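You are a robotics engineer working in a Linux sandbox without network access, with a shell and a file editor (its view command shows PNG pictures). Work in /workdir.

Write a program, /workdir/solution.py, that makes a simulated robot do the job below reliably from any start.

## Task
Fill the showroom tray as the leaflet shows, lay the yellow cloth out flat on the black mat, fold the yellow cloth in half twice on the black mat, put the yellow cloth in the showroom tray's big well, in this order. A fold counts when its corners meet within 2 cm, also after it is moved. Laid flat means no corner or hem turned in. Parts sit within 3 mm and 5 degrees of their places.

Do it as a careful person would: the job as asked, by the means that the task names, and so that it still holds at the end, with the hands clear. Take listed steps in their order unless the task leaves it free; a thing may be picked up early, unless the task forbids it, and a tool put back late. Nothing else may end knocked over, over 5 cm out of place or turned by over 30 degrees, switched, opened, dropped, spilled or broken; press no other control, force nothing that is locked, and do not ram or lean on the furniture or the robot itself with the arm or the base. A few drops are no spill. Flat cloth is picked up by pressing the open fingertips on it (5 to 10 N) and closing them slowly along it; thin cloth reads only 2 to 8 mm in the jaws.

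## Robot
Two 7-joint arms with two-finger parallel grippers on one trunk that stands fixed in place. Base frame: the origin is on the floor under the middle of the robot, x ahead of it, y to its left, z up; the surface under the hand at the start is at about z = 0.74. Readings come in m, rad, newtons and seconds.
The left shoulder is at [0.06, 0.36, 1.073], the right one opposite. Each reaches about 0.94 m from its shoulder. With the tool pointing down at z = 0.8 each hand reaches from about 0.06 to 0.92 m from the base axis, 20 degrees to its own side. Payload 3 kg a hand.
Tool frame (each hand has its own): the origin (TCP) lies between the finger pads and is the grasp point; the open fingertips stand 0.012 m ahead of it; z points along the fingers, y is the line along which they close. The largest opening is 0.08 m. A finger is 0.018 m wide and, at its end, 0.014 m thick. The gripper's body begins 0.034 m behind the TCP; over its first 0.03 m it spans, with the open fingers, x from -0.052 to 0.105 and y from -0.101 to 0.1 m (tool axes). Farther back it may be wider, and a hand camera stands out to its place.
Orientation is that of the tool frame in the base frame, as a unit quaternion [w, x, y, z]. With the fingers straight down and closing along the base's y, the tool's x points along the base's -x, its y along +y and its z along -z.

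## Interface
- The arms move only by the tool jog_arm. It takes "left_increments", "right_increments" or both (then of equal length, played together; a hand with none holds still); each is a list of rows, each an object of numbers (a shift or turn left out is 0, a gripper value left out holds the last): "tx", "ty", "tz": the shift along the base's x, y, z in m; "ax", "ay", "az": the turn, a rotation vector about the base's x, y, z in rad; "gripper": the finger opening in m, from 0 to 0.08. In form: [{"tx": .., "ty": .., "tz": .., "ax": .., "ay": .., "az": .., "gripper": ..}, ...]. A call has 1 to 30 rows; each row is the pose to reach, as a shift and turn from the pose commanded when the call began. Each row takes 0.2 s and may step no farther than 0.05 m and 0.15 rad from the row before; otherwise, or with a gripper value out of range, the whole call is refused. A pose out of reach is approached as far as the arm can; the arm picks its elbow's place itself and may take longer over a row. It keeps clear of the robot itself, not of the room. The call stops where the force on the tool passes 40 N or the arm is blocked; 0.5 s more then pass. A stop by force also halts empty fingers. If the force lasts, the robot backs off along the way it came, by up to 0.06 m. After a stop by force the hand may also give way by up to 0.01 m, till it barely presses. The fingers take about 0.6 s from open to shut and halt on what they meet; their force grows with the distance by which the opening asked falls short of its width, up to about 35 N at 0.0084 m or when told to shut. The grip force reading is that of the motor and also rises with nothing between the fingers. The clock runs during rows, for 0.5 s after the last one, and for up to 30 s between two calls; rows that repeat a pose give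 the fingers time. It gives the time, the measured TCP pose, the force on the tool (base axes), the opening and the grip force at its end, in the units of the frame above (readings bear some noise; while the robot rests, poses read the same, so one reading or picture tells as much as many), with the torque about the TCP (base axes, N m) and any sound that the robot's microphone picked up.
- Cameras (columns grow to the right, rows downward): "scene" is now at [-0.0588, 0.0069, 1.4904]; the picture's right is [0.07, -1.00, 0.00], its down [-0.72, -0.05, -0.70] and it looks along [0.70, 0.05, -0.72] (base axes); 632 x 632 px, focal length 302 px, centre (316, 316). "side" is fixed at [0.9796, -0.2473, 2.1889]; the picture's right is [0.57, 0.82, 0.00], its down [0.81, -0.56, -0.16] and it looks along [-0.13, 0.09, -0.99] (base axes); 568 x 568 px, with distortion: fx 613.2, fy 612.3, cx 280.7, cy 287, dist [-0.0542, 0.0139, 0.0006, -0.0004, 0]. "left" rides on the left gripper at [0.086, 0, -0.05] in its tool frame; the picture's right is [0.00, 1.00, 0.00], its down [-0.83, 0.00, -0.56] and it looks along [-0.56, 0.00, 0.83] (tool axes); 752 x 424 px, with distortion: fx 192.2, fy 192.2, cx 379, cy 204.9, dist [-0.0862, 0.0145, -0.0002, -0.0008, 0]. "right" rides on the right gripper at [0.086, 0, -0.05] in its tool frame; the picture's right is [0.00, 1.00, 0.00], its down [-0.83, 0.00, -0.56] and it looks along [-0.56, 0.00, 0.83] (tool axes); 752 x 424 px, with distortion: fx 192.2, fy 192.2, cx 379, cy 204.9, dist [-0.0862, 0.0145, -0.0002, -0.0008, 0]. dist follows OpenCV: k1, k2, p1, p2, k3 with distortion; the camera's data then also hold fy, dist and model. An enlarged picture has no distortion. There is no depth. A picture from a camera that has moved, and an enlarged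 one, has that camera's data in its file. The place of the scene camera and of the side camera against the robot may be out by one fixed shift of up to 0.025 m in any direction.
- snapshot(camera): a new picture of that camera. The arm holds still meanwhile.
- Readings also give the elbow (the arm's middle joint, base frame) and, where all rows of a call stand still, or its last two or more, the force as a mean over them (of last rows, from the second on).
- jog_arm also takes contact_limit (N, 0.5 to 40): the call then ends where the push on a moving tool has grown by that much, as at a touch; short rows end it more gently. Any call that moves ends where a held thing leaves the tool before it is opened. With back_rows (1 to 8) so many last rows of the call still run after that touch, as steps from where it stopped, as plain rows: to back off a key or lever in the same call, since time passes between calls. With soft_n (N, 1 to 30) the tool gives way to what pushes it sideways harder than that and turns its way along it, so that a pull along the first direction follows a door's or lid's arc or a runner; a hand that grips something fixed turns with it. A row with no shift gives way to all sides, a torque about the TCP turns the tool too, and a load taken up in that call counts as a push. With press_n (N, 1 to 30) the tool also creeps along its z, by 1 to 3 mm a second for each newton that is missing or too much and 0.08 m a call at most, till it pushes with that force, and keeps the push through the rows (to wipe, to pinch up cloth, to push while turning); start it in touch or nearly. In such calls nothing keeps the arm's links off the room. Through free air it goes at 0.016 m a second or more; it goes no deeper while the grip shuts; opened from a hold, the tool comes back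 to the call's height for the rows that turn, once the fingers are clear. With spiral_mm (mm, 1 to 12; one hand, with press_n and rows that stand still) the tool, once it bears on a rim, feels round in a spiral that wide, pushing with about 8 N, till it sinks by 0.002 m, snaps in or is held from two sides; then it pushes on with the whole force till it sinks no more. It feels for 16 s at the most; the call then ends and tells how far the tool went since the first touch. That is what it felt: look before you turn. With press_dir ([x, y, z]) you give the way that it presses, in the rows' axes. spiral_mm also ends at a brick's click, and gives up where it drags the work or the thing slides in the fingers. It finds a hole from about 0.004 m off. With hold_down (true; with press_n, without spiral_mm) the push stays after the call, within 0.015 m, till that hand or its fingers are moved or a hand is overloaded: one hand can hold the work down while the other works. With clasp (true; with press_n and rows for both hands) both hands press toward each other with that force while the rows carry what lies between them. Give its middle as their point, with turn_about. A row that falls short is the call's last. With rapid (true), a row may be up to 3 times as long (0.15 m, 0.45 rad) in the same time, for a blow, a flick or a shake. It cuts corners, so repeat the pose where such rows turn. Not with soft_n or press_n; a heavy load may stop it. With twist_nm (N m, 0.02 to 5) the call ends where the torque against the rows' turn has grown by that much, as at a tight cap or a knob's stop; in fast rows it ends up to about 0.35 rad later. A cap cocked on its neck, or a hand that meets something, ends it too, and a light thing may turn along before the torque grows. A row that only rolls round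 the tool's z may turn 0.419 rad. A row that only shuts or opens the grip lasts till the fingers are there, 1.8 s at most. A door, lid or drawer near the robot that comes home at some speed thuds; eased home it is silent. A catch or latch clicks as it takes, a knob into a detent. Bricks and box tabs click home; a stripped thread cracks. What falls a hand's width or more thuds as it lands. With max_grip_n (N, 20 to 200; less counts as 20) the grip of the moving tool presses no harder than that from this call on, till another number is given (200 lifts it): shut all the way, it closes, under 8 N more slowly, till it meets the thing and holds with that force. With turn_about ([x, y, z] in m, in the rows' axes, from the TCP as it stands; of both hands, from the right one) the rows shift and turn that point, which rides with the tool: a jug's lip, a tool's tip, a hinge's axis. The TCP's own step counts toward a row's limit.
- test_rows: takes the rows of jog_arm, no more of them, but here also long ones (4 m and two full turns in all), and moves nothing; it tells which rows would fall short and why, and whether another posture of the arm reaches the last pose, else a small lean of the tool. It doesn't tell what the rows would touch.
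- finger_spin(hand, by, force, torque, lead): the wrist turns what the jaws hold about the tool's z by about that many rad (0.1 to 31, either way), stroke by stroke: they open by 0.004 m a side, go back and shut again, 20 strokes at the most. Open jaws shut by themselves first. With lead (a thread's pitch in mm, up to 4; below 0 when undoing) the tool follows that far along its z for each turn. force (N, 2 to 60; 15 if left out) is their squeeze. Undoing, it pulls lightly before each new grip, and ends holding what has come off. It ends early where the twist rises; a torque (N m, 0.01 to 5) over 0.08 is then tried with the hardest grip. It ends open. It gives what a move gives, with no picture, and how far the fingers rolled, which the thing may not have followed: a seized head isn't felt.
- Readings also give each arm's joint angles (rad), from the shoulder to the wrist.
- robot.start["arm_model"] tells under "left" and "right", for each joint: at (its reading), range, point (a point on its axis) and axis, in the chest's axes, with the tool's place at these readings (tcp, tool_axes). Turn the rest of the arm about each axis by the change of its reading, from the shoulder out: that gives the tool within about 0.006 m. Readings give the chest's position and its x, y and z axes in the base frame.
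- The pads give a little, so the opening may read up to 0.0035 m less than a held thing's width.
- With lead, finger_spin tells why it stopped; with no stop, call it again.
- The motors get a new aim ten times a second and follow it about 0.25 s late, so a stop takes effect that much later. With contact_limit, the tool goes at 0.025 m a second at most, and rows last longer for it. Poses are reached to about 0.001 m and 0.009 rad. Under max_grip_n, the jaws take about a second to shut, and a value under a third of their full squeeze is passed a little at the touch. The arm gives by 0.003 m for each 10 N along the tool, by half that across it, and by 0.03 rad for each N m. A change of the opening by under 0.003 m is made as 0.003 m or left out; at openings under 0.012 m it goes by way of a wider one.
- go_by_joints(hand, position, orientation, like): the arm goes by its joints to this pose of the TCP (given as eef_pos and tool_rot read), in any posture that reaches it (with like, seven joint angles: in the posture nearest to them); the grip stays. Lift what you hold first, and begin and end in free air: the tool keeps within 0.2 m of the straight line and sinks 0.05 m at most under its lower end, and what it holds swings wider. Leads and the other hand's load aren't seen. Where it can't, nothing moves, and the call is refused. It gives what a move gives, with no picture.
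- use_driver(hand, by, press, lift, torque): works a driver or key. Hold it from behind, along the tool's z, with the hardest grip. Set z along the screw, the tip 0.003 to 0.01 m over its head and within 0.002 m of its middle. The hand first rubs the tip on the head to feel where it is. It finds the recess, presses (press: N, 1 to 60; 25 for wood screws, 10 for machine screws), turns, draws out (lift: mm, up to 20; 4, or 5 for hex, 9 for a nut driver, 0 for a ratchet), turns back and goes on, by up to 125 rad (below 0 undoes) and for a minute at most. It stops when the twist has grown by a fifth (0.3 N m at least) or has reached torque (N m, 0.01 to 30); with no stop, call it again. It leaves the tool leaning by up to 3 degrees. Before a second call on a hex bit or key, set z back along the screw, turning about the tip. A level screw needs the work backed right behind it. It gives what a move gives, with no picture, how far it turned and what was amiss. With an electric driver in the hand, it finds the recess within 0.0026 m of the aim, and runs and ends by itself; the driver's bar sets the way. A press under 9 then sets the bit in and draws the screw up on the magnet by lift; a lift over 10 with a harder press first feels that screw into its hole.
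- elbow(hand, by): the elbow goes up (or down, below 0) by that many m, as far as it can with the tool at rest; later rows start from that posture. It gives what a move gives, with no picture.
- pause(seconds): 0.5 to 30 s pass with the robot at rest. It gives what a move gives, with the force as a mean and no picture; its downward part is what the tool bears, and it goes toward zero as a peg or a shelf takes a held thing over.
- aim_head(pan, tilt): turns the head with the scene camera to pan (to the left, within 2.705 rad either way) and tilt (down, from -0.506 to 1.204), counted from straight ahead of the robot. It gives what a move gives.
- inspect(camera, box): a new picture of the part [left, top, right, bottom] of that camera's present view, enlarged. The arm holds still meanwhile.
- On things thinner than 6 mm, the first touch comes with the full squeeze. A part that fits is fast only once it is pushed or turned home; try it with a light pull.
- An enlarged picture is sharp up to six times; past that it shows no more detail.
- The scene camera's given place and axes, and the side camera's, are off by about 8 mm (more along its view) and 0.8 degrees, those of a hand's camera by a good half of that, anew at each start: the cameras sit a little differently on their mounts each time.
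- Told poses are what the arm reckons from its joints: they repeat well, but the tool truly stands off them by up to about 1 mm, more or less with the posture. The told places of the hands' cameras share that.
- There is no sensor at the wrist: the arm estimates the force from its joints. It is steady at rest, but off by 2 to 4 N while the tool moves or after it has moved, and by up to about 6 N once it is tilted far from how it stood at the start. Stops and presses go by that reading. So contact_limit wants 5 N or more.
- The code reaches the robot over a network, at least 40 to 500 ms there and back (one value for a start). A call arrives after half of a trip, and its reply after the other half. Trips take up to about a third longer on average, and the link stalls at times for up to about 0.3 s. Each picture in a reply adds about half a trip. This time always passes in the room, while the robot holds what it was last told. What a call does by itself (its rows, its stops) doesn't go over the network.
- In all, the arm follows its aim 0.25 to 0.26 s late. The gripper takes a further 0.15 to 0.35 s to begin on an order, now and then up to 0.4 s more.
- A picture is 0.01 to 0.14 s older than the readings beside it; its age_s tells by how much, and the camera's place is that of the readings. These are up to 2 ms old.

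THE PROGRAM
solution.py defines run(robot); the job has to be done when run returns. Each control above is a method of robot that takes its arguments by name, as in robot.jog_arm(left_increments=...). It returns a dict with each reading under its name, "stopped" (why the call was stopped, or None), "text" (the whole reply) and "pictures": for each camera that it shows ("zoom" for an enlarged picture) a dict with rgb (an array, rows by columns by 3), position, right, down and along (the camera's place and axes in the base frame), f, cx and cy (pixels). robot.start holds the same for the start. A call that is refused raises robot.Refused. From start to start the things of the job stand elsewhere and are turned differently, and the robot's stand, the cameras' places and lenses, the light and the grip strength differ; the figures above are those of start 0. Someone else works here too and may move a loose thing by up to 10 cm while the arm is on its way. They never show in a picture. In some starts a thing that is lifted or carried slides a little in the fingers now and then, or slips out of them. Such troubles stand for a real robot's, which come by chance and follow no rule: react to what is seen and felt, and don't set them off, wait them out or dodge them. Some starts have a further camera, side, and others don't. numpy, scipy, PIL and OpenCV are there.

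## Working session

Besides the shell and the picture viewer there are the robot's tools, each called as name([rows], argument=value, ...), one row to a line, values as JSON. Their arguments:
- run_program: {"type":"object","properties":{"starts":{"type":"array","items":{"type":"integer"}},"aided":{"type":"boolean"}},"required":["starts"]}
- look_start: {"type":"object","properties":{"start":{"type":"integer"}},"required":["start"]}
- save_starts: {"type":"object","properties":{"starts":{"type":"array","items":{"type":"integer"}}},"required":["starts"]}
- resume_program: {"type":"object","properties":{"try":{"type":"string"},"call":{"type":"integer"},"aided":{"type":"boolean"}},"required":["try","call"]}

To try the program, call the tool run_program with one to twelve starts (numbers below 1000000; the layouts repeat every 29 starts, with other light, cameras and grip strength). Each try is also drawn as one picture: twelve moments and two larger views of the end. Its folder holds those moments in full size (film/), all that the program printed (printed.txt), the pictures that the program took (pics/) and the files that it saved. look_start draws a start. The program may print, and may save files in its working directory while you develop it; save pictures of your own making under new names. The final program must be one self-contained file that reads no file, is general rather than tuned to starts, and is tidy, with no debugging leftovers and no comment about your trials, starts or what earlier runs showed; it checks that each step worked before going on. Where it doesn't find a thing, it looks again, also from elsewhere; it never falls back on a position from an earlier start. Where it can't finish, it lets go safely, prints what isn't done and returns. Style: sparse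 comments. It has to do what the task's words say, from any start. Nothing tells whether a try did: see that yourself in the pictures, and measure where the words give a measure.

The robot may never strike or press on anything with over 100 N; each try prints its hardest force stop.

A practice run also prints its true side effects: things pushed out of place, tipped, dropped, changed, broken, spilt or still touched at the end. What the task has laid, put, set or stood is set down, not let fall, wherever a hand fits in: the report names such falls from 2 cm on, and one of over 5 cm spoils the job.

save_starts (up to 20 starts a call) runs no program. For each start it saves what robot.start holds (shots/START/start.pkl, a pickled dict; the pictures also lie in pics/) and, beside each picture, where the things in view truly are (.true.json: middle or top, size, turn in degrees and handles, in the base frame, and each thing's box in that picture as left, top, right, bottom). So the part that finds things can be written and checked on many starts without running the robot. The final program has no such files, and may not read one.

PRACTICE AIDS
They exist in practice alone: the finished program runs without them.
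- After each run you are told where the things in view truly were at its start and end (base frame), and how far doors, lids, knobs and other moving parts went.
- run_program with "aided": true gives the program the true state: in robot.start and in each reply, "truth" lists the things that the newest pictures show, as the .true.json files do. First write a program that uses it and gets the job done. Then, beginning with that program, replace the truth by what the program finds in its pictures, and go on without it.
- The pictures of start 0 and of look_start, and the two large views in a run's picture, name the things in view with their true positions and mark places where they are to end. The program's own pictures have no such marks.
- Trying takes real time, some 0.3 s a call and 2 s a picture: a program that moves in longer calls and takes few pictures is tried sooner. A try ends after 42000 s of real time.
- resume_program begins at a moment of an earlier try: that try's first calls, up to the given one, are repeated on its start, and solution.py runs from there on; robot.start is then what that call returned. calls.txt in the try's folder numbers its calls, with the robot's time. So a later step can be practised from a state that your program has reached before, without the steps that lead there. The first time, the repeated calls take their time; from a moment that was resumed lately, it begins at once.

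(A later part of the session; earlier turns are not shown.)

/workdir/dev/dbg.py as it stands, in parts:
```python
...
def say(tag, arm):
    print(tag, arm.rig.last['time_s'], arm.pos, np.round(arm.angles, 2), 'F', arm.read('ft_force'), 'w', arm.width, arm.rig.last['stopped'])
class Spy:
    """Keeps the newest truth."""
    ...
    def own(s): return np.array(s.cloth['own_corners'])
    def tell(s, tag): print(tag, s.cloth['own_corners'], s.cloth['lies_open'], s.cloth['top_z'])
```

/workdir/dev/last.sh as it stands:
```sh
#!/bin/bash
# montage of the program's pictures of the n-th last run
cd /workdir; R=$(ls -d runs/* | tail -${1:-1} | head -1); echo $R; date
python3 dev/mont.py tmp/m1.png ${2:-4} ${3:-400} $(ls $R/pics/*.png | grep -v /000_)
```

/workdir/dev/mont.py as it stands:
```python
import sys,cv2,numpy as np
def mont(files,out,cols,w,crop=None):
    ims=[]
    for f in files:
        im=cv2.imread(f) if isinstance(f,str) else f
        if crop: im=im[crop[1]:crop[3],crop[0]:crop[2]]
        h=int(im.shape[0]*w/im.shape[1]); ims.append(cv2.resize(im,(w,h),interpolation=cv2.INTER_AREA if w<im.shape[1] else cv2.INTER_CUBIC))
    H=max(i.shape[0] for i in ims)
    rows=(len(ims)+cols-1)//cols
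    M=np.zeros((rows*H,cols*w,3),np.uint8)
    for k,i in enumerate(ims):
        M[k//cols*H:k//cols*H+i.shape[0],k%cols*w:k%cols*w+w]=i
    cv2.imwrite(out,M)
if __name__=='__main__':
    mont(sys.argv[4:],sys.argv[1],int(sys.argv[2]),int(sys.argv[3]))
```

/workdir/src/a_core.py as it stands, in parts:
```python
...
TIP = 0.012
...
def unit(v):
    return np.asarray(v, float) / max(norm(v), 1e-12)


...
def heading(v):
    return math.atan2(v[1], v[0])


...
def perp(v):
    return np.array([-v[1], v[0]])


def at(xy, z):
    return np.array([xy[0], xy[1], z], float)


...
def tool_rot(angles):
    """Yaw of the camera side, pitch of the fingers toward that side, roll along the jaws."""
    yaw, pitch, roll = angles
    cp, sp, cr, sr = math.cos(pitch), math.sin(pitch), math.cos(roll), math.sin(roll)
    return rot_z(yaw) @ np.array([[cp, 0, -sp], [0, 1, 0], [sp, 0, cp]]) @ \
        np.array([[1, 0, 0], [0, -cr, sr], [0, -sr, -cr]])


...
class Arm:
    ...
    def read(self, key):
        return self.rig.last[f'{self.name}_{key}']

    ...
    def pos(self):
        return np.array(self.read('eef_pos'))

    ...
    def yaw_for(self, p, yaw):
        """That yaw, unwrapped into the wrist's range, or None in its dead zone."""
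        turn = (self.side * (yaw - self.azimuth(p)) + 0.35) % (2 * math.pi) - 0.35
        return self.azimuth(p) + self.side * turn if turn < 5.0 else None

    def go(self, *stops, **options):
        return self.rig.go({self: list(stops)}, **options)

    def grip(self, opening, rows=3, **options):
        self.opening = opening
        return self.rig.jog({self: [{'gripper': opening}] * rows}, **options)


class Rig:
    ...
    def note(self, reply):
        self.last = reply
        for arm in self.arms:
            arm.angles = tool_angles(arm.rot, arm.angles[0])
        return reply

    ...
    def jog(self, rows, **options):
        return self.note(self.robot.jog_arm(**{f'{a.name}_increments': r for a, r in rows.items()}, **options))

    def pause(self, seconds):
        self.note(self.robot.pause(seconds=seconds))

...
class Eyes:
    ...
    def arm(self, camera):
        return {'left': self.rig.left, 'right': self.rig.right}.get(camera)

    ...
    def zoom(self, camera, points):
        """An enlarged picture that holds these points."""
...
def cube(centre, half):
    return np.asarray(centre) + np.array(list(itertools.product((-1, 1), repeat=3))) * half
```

```bash
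cd /workdir; grep -v -E "^(left_|chest|head|right_ft|right_gr)" $(ls -d runs/* | tail -1)/printed.txt | cut -c1-700
```

```text
time_s: 59.5
right_eef_pos: [0.6605, -0.0403, 1.1202]
right_tool_rot: [-0.002, -0.498, 0.867, 0.002]
right_joint angles: [2.866, -0.665, -2.033, 1.358, -0.585, 1.471, -0.246]
right_elbow: [0.2958, -0.3498, 1.2991]
right joints allow a turn about the tool's z of: [2.269, -3.491]
right hand would fall short: row 1 (row 1: joint 1 at its end (1 is at the shoulder); short by 0.053 m and 0.0 rad; another posture of the arm reaches the last pose)
{'stopped': None, 'text': 'right hand would fall short: row 1, 2 (row 1: joint 1 at its end (1 is at the shoulder); short by 0.362 m and 0.0 rad; no clear posture reaches the last pose from here; it does with the tool turned by [-0.262, -0.454, 0.0] rad about the base axes)', 'right hand would fall short': 'row 1, 2 (row 1: joint 1 at its end (1 is at the shoulder); short by 0.362 m and 0.0 rad; no clear posture reaches the last pose from here; it does with the tool turned by [-0.262, -0.454, 0.0] rad about the base axes)', 'truth': [{'name': 'small cleaner bottle', 'centre': [0.65, -0.111, 0.78], 'size': [0.028, 0.028, 0.08], 'yaw': 95.0, 'tilt': 0, 'foot_top_z': [0.74, 0.82]}, {'name': 'ro
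   [61.1] right hand out of reach, approached as far as the arm can: row 2 (row 2: joint 1 at its end (1 is at the shoulder); short by 0.041 m and 0.0 rad)
time_s: 61.1
right_eef_pos: [0.6666, -0.0339, 1.1603]
right_tool_rot: [-0.003, -0.499, 0.866, 0.001]
right_joint angles: [2.864, -0.974, -1.611, 1.148, -0.998, 1.775, -0.127]
right_elbow: [0.3362, -0.3531, 1.2479]
right hand out of reach, approached as far as the arm can: row 2 (row 2: joint 1 at its end (1 is at the shoulder); short by 0.041 m and 0.0 rad)
right joints allow a turn about the tool's z of: [2.094, -3.491]
time_s: 64.1
right_eef_pos: [0.6799, -0.0192, 1.2395]
right_tool_rot: [0.252, 0.0, 0.968, -0.001]
right_joint angles: [2.679, -0.714, -1.618, 1.44, -1.147, 1.363, 1.019]
right_elbow: [0.2849, -0.3801, 1.3091]
right joints allow a turn about the tool's z of: [1.047, -4.712]
```

```bash
cd /workdir; python3 - <<'E'
s=open('/workdir/src/a_core.py').read()
s=s.replace('''    def go(self, *stops, **options):
        return self.rig.go''','''    def settle(self, p, angles):
        """Go to a pose in free air by the joints, into the plain elbow-up posture."""
        azimuth = self.azimuth(p)
        x, y, z, w = Rotation.from_matrix(tool_rot(angles)).as_quat()
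        like = [-self.side * azimuth, 0.6, 0, 1.6, 0, 1.0, self.side * (angles[0] - azimuth) - math.pi]
        reply = self.rig.robot.go_by_joints(hand=self.name, position=[float(v) for v in p],
                                            orientation=[w, x, y, z], like=[float(v) for v in like])
        self.angles = np.array(angles, float)
        self.rig.note(reply)

    def go(self, *stops, **options):
        return self.rig.go''')
open('/workdir/src/a_core.py','w').write(s)
E
cat > dev/exp.py <<'E'

MAT = 0.742
def joints(arm): print('  q', arm.name, arm.rig.last[arm.name + '_joint angles'])
def pick_yaw(arm, xy, yaw, near=None):
    y = [arm.yaw_for(xy, yaw + k * math.pi) for k in (0, 1)]
    return min((v for v in y if v is not None), key=lambda v: abs(v - (arm.angles[0] if near is None else near)))
def pinch(arm, xy, yaw, w=0.06, pitch=0.0, roll=0.0, n=12, force=7, near=None, end=0.0):
    a = (pick_yaw(arm, xy, yaw, near), pitch, roll)
    arm.go((at(xy, max(0.82, min(arm.pos[2], 0.9))), a), (at(xy, 0.78), a), opening=w)
    arm.go((at(xy, MAT + TIP + 0.004), a), speed=0.06)
    arm.rig.jog({arm: [{}] * 4}, press_n=force)
    t = arm.rig.last['time_s']; z = arm.pos[2]
    arm.rig.jog({arm: [{'gripper': float(v)} for v in np.linspace(w, end, n + 1)[1:]] + [{}] * 2}, press_n=force)
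    print('pinch', arm.name, 'w0', w, 'n', n, 'F', force, '->', arm.width, 'z', z, arm.pos[2], 'took %.1f' % (arm.rig.last['time_s'] - t))
    return arm.width > 0.0008
E
cat > dev/e6.py <<'E'

def run(robot):
    robot = Spy(robot)
    rig = Rig(robot); eyes = Eyes(rig); L, R = rig.left, rig.right
    joints(L); joints(R)
    R.settle([0.66, -0.1, 0.92], (-math.pi + 0.4, 0, 0)); L.settle([0.68, 0.35, 0.92], (math.pi, 0, 0))
    joints(L); joints(R)
    o = robot.own()
    d = unit(np.array([-0.38, 0.92]))
    pinch(R, o[2][:2] + d * 0.022, heading(d), 0.06, near=-1.5)
    R.go((R.pos + [0, 0, 0.01], (R.angles[0], -0.0, 0)))
    d = unit(np.array([0.7, 0.7]))
    pinch(L, o[1][:2] + d * 0.018, heading(d), 0.05, near=1)
    rig.go({L: [([0.64, 0.2, 0.9], None), ([0.7, 0.245, 1.04], (1.57, 0, 0))], R: [([0.72, 0.03, 0.9], None), ([0.7, 0.025, 1.04], (-1.57, 0, 0))]})
    say('L', L); say('R', R); joints(L); joints(R)
    rig.pause(1)
    eyes.zoom('scene', cube([0.7, 0.13, 0.92], [0.05, 0.2, 0.2])); robot.tell('two')
    rig.go({L: [([0.84, 0.245, 1.02], (1.57, 0, -0.6))], R: [([0.84, 0.025, 1.02], (-1.57, 0, 0.6))]}); say('L', L); say('R', R); joints(L); joints(R)
    rig.pause(1)
    rig.go({L: [([0.84, 0.245, 0.98], None), ([0.6, 0.245, 0.775], (1.57, 0, -0.2))], R: [([0.84, 0.025, 0.98], None), ([0.6, 0.025, 0.775], (-1.57, 0, 0.2))]}, speed=0.15)
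    eyes.zoom('scene', cube([0.73, 0.14, 0.75], [0.18, 0.2, 0.02])); robot.tell('laid')
    rig.jog({L: [{'gripper': 0.04}] * 3, R: [{'gripper': 0.04}] * 3})
    rig.go({L: [([0.58, 0.25, 0.84], None), ([0.66, 0.5, 0.95], (1.57, 0, 0))], R: [([0.58, 0.02, 0.86], None), ([0.66, -0.25, 0.95], (-1.57, 0, 0))]})
    eyes.zoom('scene', cube([0.73, 0.14, 0.75], [0.18, 0.2, 0.02])); robot.tell('free'); joints(L); joints(R)
E
cat src/a_core.py dev/dbg.py dev/exp.py dev/e6.py > solution.py
```

```text
(no output)
```

resume_program(try="006_start24", call=12, aided=true)

```text
start 24: the program ran to its end; ended at 72 s after 22 calls; force stops 0; side effects: none; picture: runs/011_start24/film.png
truly, at the start (base frame, m): small cleaner bottle middle [0.65, -0.111, 0.78], turned 95.0 degrees; round watch charger middle [0.565, -0.222, 0.746], turned -15.0 degrees; green watch head middle [0.702, -0.288, 0.745], turned -81.0 degrees; green strap pack middle [0.747, -0.106, 0.772], turned -67.0 degrees; round watch charger middle [0.633, -0.275, 0.746], turned 111.0 degrees; purple watch head middle [0.849, -0.292, 0.745], turned -18.0 degrees; purple strap pack middle [0.891, -0.178, 0.772], turned -47.0 degrees; round watch charger middle [0.663, -0.19, 0.746], turned -28.0 degrees; orange watch head middle [0.56, -0.282, 0.745], turned -69.0 degrees; orange strap pack middle [0.767, -0.277, 0.772], turned 92.0 degrees; round watch charger middle [0.827, -0.146, 0.746], turned 34.0 degrees; red watch head middle [0.597, -0.058, 0.747], turned 113.0 degrees; red strap pack middle [0.593, -0.115, 0.772], turned 167.0 degrees; yellow cloth middle [0.781, 0.123, 0.76], its own corners [[0.769, 0.218, 0.743], [0.765, 0.137, 0.743], [0.765, 0.001, 0.743],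 [0.709, 0.136, 0.746]], 28% lying open; black mat top [0.73, 0.14, 0.742], turned -90.0 degrees; showroom tray's big well top [0.638, -0.435, 0.748], turned -90.0 degrees
truly, at the end (base frame, m): small cleaner bottle middle [0.65, -0.111, 0.78], turned 95.0 degrees; round watch charger middle [0.565, -0.222, 0.746], turned -15.0 degrees; green watch head middle [0.702, -0.288, 0.745], turned -81.0 degrees; green strap pack middle [0.747, -0.106, 0.772], turned -67.0 degrees; round watch charger middle [0.633, -0.275, 0.746], turned 111.0 degrees; purple watch head middle [0.849, -0.292, 0.745], turned -18.0 degrees; purple strap pack middle [0.891, -0.178, 0.772], turned -47.0 degrees; round watch charger middle [0.663, -0.19, 0.746], turned -28.0 degrees; orange watch head middle [0.56, -0.282, 0.745], turned -69.0 degrees; orange strap pack middle [0.767, -0.277, 0.772], turned 92.0 degrees; round watch charger middle [0.827, -0.146, 0.746], turned 34.0 degrees; red watch head middle [0.597, -0.058, 0.747], turned 113.0 degrees; red strap pack middle [0.593, -0.115, 0.772], turned 167.0 degrees; yellow cloth middle [0.738, 0.041, 0.757], its own corners [[0.761, 0.1, 0.743], [0.8, 0.089, 0.745], [0.586, 0.016, 0.743], [0.794, 0.004, 0.805]], 26% lying open; black mat top [0.73, 0.14, 0.742], turned -90.0 degrees; showroom tray's big well top [0.638, -0.435, 0.748], turned -90.0 degrees
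  q left [-0.045, 0.065, -0.026, 2.183, -0.007, 0.899, -0.072]
  q right [0.089, -0.187, 0.157, 2.477, 0.038, 0.85, 0.216]
  q left [0.318, 0.417, -0.321, 1.934, 0.178, 0.822, -0.103]
  q right [0.576, 0.496, -0.187, 1.789, 0.113, 0.869, -0.061]
pinch right w0 0.06 n 12 F 7 -> 0.0021 z 0.7553 0.7554 took 8.5
   [49.6] left hand out of reach, approached as far as the arm can: row 19 (row 19: the arm would meet the other arm; short by 0.031 m and 0.0 rad)
   [50.4] left hand out of reach, approached as far as the arm can: row 1 (row 1: the arm would meet the other arm; short by 0.011 m and 0.0 rad)
   [53.2] left hand out of reach, approached as far as the arm can: row 1 (row 1: the arm would meet the robot's body; short by 0.0 m and 0.0 rad)
   [54.5] left hand out of reach, approached as far as the arm can: row 1 (row 1: the arm would meet the robot's body; short by 0.0 m and 0.0 rad)
pinch left w0 0.05 n 12 F 7 -> 0.0458 z 0.891 0.8896 took 1.3
L 58.9 [0.6999 0.2454 1.0394] [ 1.58 -0.01  0.  ] F [-1.4, 1.3, -1.1] w 0.0458 None
R 58.9 [0.6999 0.0251 1.0401] [-1.57 -0.   -0.  ] F [-0.4, 0.7, 1.0] w 0.0021 None
  q left [0.494, 0.354, -0.363, 1.696, 0.145, 1.117, -1.477]
  q right [0.476, 0.7, 0.103, 1.122, -0.066, 1.323, -0.998]
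two [[0.729, 0.125, 0.743], [0.615, 0.094, 0.834], [0.699, 0.008, 1.032], [0.713, 0.082, 0.833]] 0.11 1.041
L 62.5 [0.8397 0.2453 1.0194] [ 1.57  0.   -0.6 ] F [-0.9, 2.9, 1.7] w 0.0458 None
R 62.5 [0.8399 0.0254 1.0202] [-1.57  0.    0.6 ] F [-1.4, 0.3, 0.3] w 0.0021 None
  q left [0.464, 0.595, -0.361, 1.621, 0.199, 0.367, -1.515]
  q right [0.534, 0.918, -0.073, 0.983, -0.333, 0.737, -0.873]
laid [[0.761, 0.1, 0.743], [0.799, 0.09, 0.746], [0.601, 0.007, 0.766], [0.792, 0.003, 0.806]] 0.25 0.806
free [[0.761, 0.1, 0.743], [0.8, 0.089, 0.745], [0.586, 0.016, 0.743], [0.794, 0.004, 0.805]] 0.26 0.805
  q left [0.185, 0.377, -0.449, 1.925, 0.208, 0.895, -1.937]
  q right [0.129, 0.321, 0.054, 1.965, -0.021, 0.859, -1.374]
```

```bash
cd /workdir; dev/last.sh 1 5 380
```

```text
runs/011_start24
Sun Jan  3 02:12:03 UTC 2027
```

View /workdir/tmp/m1.png

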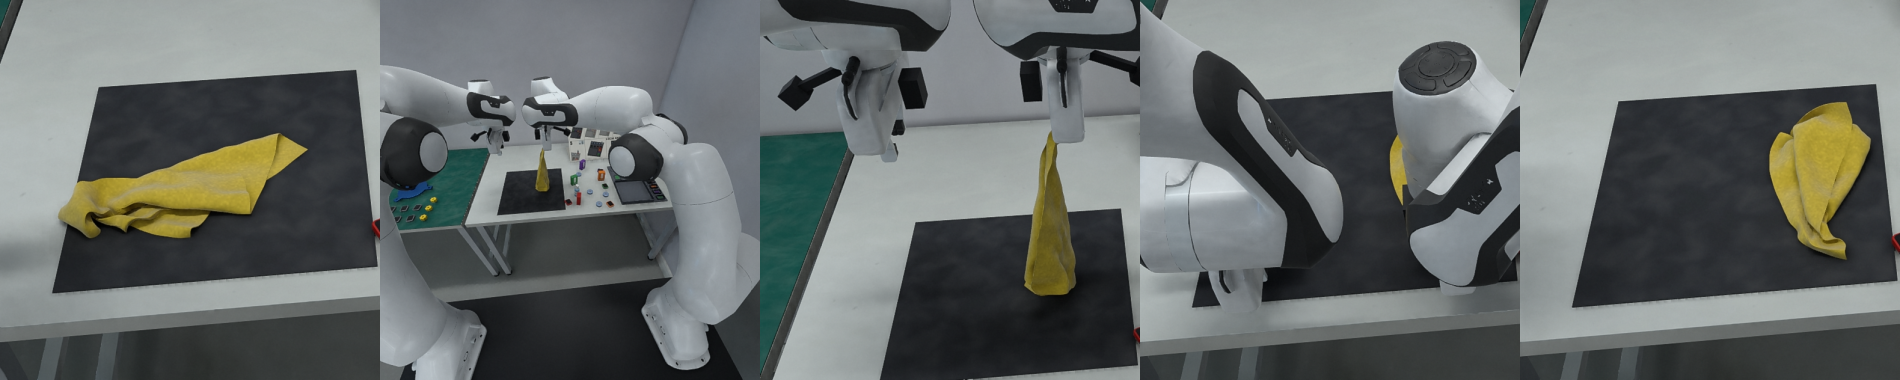

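```bash
cd /workdir; sed -n 13,20p runs/011_start24/calls.txt | tr '\n' ';'; python3 - <<'E'
s=open('/workdir/dev/e6.py').read()
a=s.index("    joints(L); joints(R)"); b=s.index("    d = unit(np.array([0.7, 0.7]))")
s=s[:a]+"""    R.angles[0] = -1.2; rig.note(rig.last)
    R.go((R.pos + [0, -0.01, 0.03], None), (R.pos + [0.0, -0.02, 0.06], (-1.9, -0.7, 0)))
    eyes.zoom('scene', cube([0.73, 0.14, 0.75], [0.18, 0.2, 0.02])); robot.tell('lean')
    o = robot.own()
"""+s[b:]
open('/workdir/dev/e7.py','w').write(s)
E
cat src/a_core.py dev/dbg.py dev/exp.py dev/e7.py > solution.py
```

```text
13 28.4 s go_by_joints;14 29.8 s go_by_joints;15 33.5 s jog_arm;16 34.6 s jog_arm;17 35.9 s jog_arm;18 44.4 s jog_arm;19 45.3 s jog_arm;20 49.6 s jog_arm;
```

resume_program(try="011_start24", call=18, aided=true)

```text
start 24: the program ran to its end; ended at 79 s after 17 calls; force stops 0; side effects: none; picture: runs/012_start24/film.png
truly, at the start (base frame, m): small cleaner bottle middle [0.65, -0.111, 0.78], turned 95.0 degrees; round watch charger middle [0.565, -0.222, 0.746], turned -15.0 degrees; green watch head middle [0.702, -0.288, 0.745], turned -81.0 degrees; green strap pack middle [0.747, -0.106, 0.772], turned -67.0 degrees; round watch charger middle [0.633, -0.275, 0.746], turned 111.0 degrees; purple watch head middle [0.849, -0.292, 0.745], turned -18.0 degrees; purple strap pack middle [0.891, -0.178, 0.772], turned -47.0 degrees; round watch charger middle [0.663, -0.19, 0.746], turned -28.0 degrees; orange watch head middle [0.56, -0.282, 0.745], turned -69.0 degrees; orange strap pack middle [0.767, -0.277, 0.772], turned 92.0 degrees; round watch charger middle [0.827, -0.146, 0.746], turned 34.0 degrees; red watch head middle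 [0.597, -0.058, 0.747], turned 113.0 degrees; red strap pack middle [0.593, -0.115, 0.772], turned 167.0 degrees; yellow cloth middle [0.781, 0.123, 0.76], its own corners [[0.769, 0.218, 0.743], [0.765, 0.137, 0.743], [0.765, 0.001, 0.743], [0.709, 0.136, 0.746]], 28% lying open; black mat top [0.73, 0.14, 0.742], turned -90.0 degrees; showroom tray's big well top [0.638, -0.435, 0.748], turned -90.0 degrees
truly, at the end (base frame, m): small cleaner bottle middle [0.65, -0.111, 0.78], turned 95.0 degrees; round watch charger middle [0.565, -0.222, 0.746], turned -15.0 degrees; green watch head middle [0.702, -0.288, 0.745], turned -81.0 degrees; green strap pack middle [0.747, -0.106, 0.772], turned -67.0 degrees; round watch charger middle [0.633, -0.275, 0.746], turned 111.0 degrees; purple watch head middle [0.849, -0.292, 0.745], turned -18.0 degrees; purple strap pack middle [0.891, -0.178, 0.772], turned -47.0 degrees; round watch charger middle [0.663, -0.19, 0.746], turned -28.0 degrees; orange watch head middle [0.56, -0.282, 0.745], turned -69.0 degrees; orange strap pack middle [0.767, -0.277, 0.772], turned 92.0 degrees; round watch charger middle [0.827, -0.146, 0.746], turned 34.0 degrees; red watch head middle [0.597, -0.058, 0.747], turned 113.0 degrees; red strap pack middle [0.593, -0.115, 0.772], turned 167.0 degrees; yellow cloth middle [0.709, 0.153, 0.745], its own corners [[0.835, 0.302, 0.743], [0.579, 0.243, 0.743], [0.584, 0.008, 0.743], [0.847, 0.032, 0.743]], 91% lying open; black mat top [0.73, 0.14, 0.742], turned -90.0 degrees; showroom tray's big well top [0.638, -0.435, 0.748], turned -90.0 degrees
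lean [[0.672, 0.324, 0.742], [0.612, 0.167, 0.743], [0.738, 0.027, 0.793], [0.727, 0.095, 0.791]] 0.36 0.824
pinch left w0 0.05 n 12 F 7 -> 0.0024 z 0.7553 0.7554 took 8.4
L 66.2 [0.6993 0.2448 1.0367] [ 1.57 -0.    0.  ] F [-0.6, 1.5, 1.4] w 0.0024 None
R 66.2 [0.7002 0.0242 1.0395] [-1.58 -0.01  0.  ] F [-1.0, -0.3, 0.3] w 0.0021 None
  q left [0.152, 0.337, 0.03, 1.702, -0.007, 1.107, -1.388]
  q right [0.403, 0.703, 0.215, 1.133, -0.138, 1.316, -0.963]
two [[0.693, 0.301, 0.796], [0.699, 0.228, 1.026], [0.699, 0.007, 1.031], [0.695, 0.036, 0.78]] 0.11 1.04
L 69.7 [0.8391 0.2449 1.0199] [ 1.57  0.   -0.6 ] F [-0.9, 0.8, 1.4] w 0.0024 None
R 69.7 [0.8402 0.0262 1.0198] [-1.56  0.01  0.6 ] F [-2.3, 1.5, 1.4] w 0.0021 None
  q left [0.22, 0.562, -0.084, 1.621, -0.134, 0.374, -1.295]
  q right [0.48, 0.922, 0.026, 0.976, -0.435, 0.749, -0.845]
laid [[0.835, 0.302, 0.743], [0.602, 0.228, 0.764], [0.601, 0.008, 0.767], [0.847, 0.032, 0.743]] 0.87 0.776
free [[0.835, 0.302, 0.743], [0.579, 0.243, 0.743], [0.584, 0.008, 0.743], [0.847, 0.032, 0.743]] 0.91 0.768
  q left [-0.192, 0.335, -0.04, 1.946, 0.023, 0.857, -1.815]
  q right [0.014, 0.326, 0.175, 1.967, -0.07, 0.855, -1.342]
```

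```bash
cd /workdir; dev/last.sh 1 5 380
```

```text
runs/012_start24
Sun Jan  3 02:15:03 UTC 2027
```

View /workdir/tmp/m1.png

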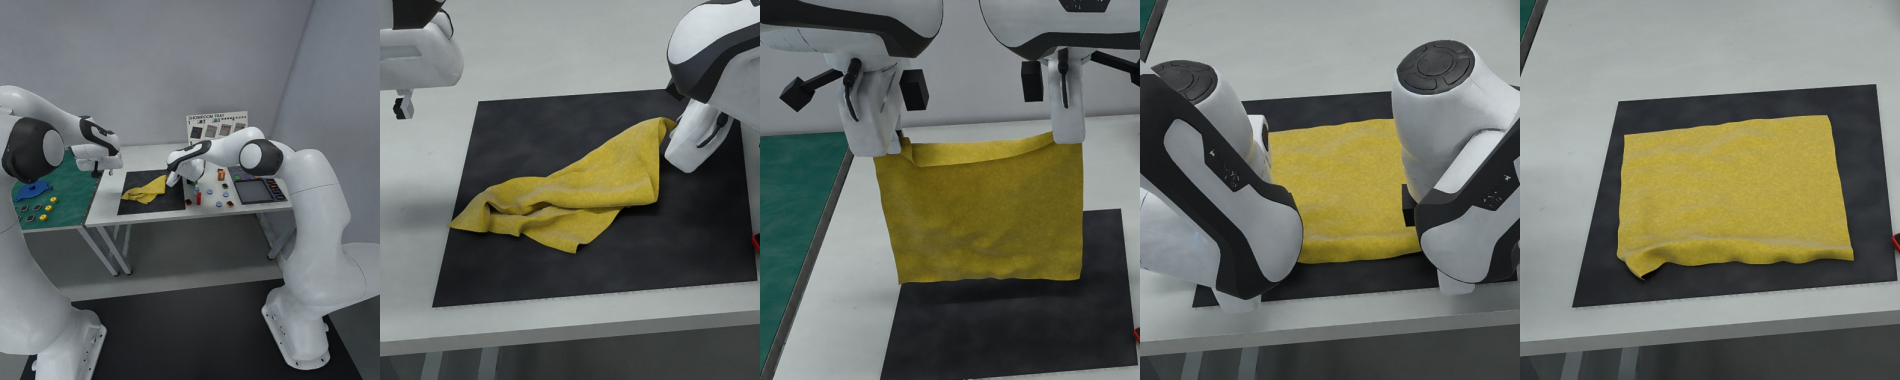

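```bash
cd /workdir; tail -n 3 runs/012_start24/calls.txt | tr '\n' ';'; cat > dev/e8.py <<'E'

def drag(arm, a, b, yaw, w=0.0, force=5):
    ang = (pick_yaw(arm, a, yaw), 0, 0)
    arm.go((at(a, 0.83), ang), (at(a, 0.775), ang), opening=w)
    arm.go((at(a, MAT + TIP + 0.004), ang), speed=0.06)
    arm.rig.jog({arm: [{}] * 4}, press_n=force)
    arm.go((at(b, arm.pos[2]), None), speed=0.04, press_n=force); say('dragged', arm)
    arm.go((at(b, 0.83), None))

def run(robot):
    robot = Spy(robot)
    rig = Rig(robot); eyes = Eyes(rig); L, R = rig.left, rig.right
    L.angles[0] = 1.57; R.angles[0] = -1.57; rig.note(rig.last)
    box = cube([0.71, 0.15, 0.75], [0.16, 0.17, 0.02])
    def look(tag):
        eyes.zoom('scene', box); robot.tell(tag)
    drag(L, [0.635, 0.24], [0.56, 0.3], -0.75)
    L.go(([0.68, 0.45, 0.9], None)); look('drag')
    o = robot.own()
    far = unit((o[3] - o[0])[:2]); inn = -perp(far) if perp(far)[0] > 0 else perp(far)
    for s, inset, w, roll in ((0.04, 0.005, 0.06, 0), (0.11, 0.02, 0.07, 0), (0.2, 0.045, 0.06, 0)):
        o = robot.own()
        g = o[0][:2] + far * s + inn * inset
        if s > 0.15: g = o[0][:2] * 0.5 + o[1][:2] * 0.5 + far * inset
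        pinch(L, g, math.pi / 2 if s < 0.15 else math.pi, w, n=10, roll=roll, near=1.5)
        eyes.zoom('left', cube(L.pos, 0.04))
        p = L.pos
        L.go((p + [0, 0, 0.04], None)); eyes.zoom('left', cube(L.pos, 0.05)); robot.tell('up')
        L.go((p + [0, 0, 0.004], None)); L.grip(w)
        L.go((p + [0, 0, 0.1], None), ([0.68, 0.45, 0.9], None)); look('after')
E
cat src/a_core.py dev/dbg.py dev/exp.py dev/e8.py > solution.py
```

```text
33 76.4 s jog_arm;34 79.1 s jog_arm;35 79.2 s inspect;
```

resume_program(try="012_start24", call=35, aided=true)

```text
start 24: the program ran to its end; ended at 142 s after 42 calls; force stops 0; side effects: none; picture: runs/013_start24/film.png
truly, at the start (base frame, m): small cleaner bottle middle [0.65, -0.111, 0.78], turned 95.0 degrees; round watch charger middle [0.565, -0.222, 0.746], turned -15.0 degrees; green watch head middle [0.702, -0.288, 0.745], turned -81.0 degrees; green strap pack middle [0.747, -0.106, 0.772], turned -67.0 degrees; round watch charger middle [0.633, -0.275, 0.746], turned 111.0 degrees; purple watch head middle [0.849, -0.292, 0.745], turned -18.0 degrees; purple strap pack middle [0.891, -0.178, 0.772], turned -47.0 degrees; round watch charger middle [0.663, -0.19, 0.746], turned -28.0 degrees; orange watch head middle [0.56, -0.282, 0.745], turned -69.0 degrees; orange strap pack middle [0.767, -0.277, 0.772], turned 92.0 degrees; round watch charger middle [0.827, -0.146, 0.746], turned 34.0 degrees; red watch head middle [0.597, -0.058, 0.747], turned 113.0 degrees; red strap pack middle [0.593, -0.115, 0.772], turned 167.0 degrees; yellow cloth middle [0.781, 0.123, 0.76], its own corners [[0.769, 0.218, 0.743], [0.765, 0.137, 0.743], [0.765, 0.001, 0.743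], [0.709, 0.136, 0.746]], 28% lying open; black mat top [0.73, 0.14, 0.742], turned -90.0 degrees; showroom tray's big well top [0.638, -0.435, 0.748], turned -90.0 degrees
truly, at the end (base frame, m): small cleaner bottle middle [0.65, -0.111, 0.78], turned 95.0 degrees; round watch charger middle [0.565, -0.222, 0.746], turned -15.0 degrees; green watch head middle [0.702, -0.288, 0.745], turned -81.0 degrees; green strap pack middle [0.747, -0.106, 0.772], turned -67.0 degrees; round watch charger middle [0.633, -0.275, 0.746], turned 111.0 degrees; purple watch head middle [0.849, -0.292, 0.745], turned -18.0 degrees; purple strap pack middle [0.891, -0.178, 0.772], turned -47.0 degrees; round watch charger middle [0.663, -0.19, 0.746], turned -28.0 degrees; orange watch head middle [0.56, -0.282, 0.745], turned -69.0 degrees; orange strap pack middle [0.767, -0.277, 0.772], turned 92.0 degrees; round watch charger middle [0.827, -0.146, 0.746], turned 34.0 degrees; red watch head middle [0.597, -0.058, 0.747], turned 113.0 degrees; red strap pack middle [0.593, -0.115, 0.772], turned 167.0 degrees; yellow cloth middle [0.683, 0.236, 0.748], its own corners [[0.776, 0.381, 0.741], [0.589, 0.33, 0.741], [0.549, 0.105, 0.743], [0.814, 0.117, 0.743]], 78% lying open; black mat top [0.73, 0.14, 0.742], turned -90.0 degrees; showroom tray's big well top [0.638, -0.435, 0.748], turned -90.0 degrees
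dragged 87.2 [0.5595 0.3001 0.7554] [ 2.39  0.   -0.  ] F [1.0, -0.3, 5.3] w 0.0 None
drag [[0.764, 0.362, 0.741], [0.536, 0.281, 0.744], [0.538, 0.058, 0.741], [0.786, 0.093, 0.743]] 0.91 0.761
pinch left w0 0.06 n 10 F 7 -> 0.0049 z 0.7554 0.7554 took 8.7
up [[0.773, 0.356, 0.779], [0.531, 0.306, 0.741], [0.53, 0.073, 0.741], [0.792, 0.096, 0.743]] 0.89 0.792
after [[0.784, 0.356, 0.741], [0.531, 0.306, 0.741], [0.53, 0.073, 0.741], [0.792, 0.096, 0.743]] 0.91 0.756
pinch left w0 0.07 n 10 F 7 -> 0.0028 z 0.7553 0.7608 took 4.6
up [[0.812, 0.326, 0.741], [0.55, 0.323, 0.741], [0.548, 0.078, 0.741], [0.816, 0.116, 0.743]] 0.84 0.798
after [[0.817, 0.346, 0.741], [0.55, 0.323, 0.741], [0.548, 0.078, 0.741], [0.817, 0.111, 0.743]] 0.87 0.767
pinch left w0 0.06 n 10 F 7 -> 0.0021 z 0.7553 0.7556 took 3.4
up [[0.765, 0.367, 0.741], [0.589, 0.33, 0.741], [0.549, 0.105, 0.743], [0.814, 0.117, 0.743]] 0.73 0.801
after [[0.776, 0.381, 0.741], [0.589, 0.33, 0.741], [0.549, 0.105, 0.743], [0.814, 0.117, 0.743]] 0.78 0.771
```

```bash
cd /workdir; cat > dev/last.sh <<'E'
#!/bin/bash
# montage of the program's zoomed pictures of the n-th last run
cd /workdir; R=$(ls -d runs/* | tail -${1:-1} | head -1); echo $R; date
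python3 dev/mont.py tmp/m1.png ${2:-4} ${3:-400} $(ls $R/pics/*zoom.png | grep -v /000_ | tail -n +${4:-1})
E
dev/last.sh 1 4 460 2
```

```text
runs/013_start24
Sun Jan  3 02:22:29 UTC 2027
```

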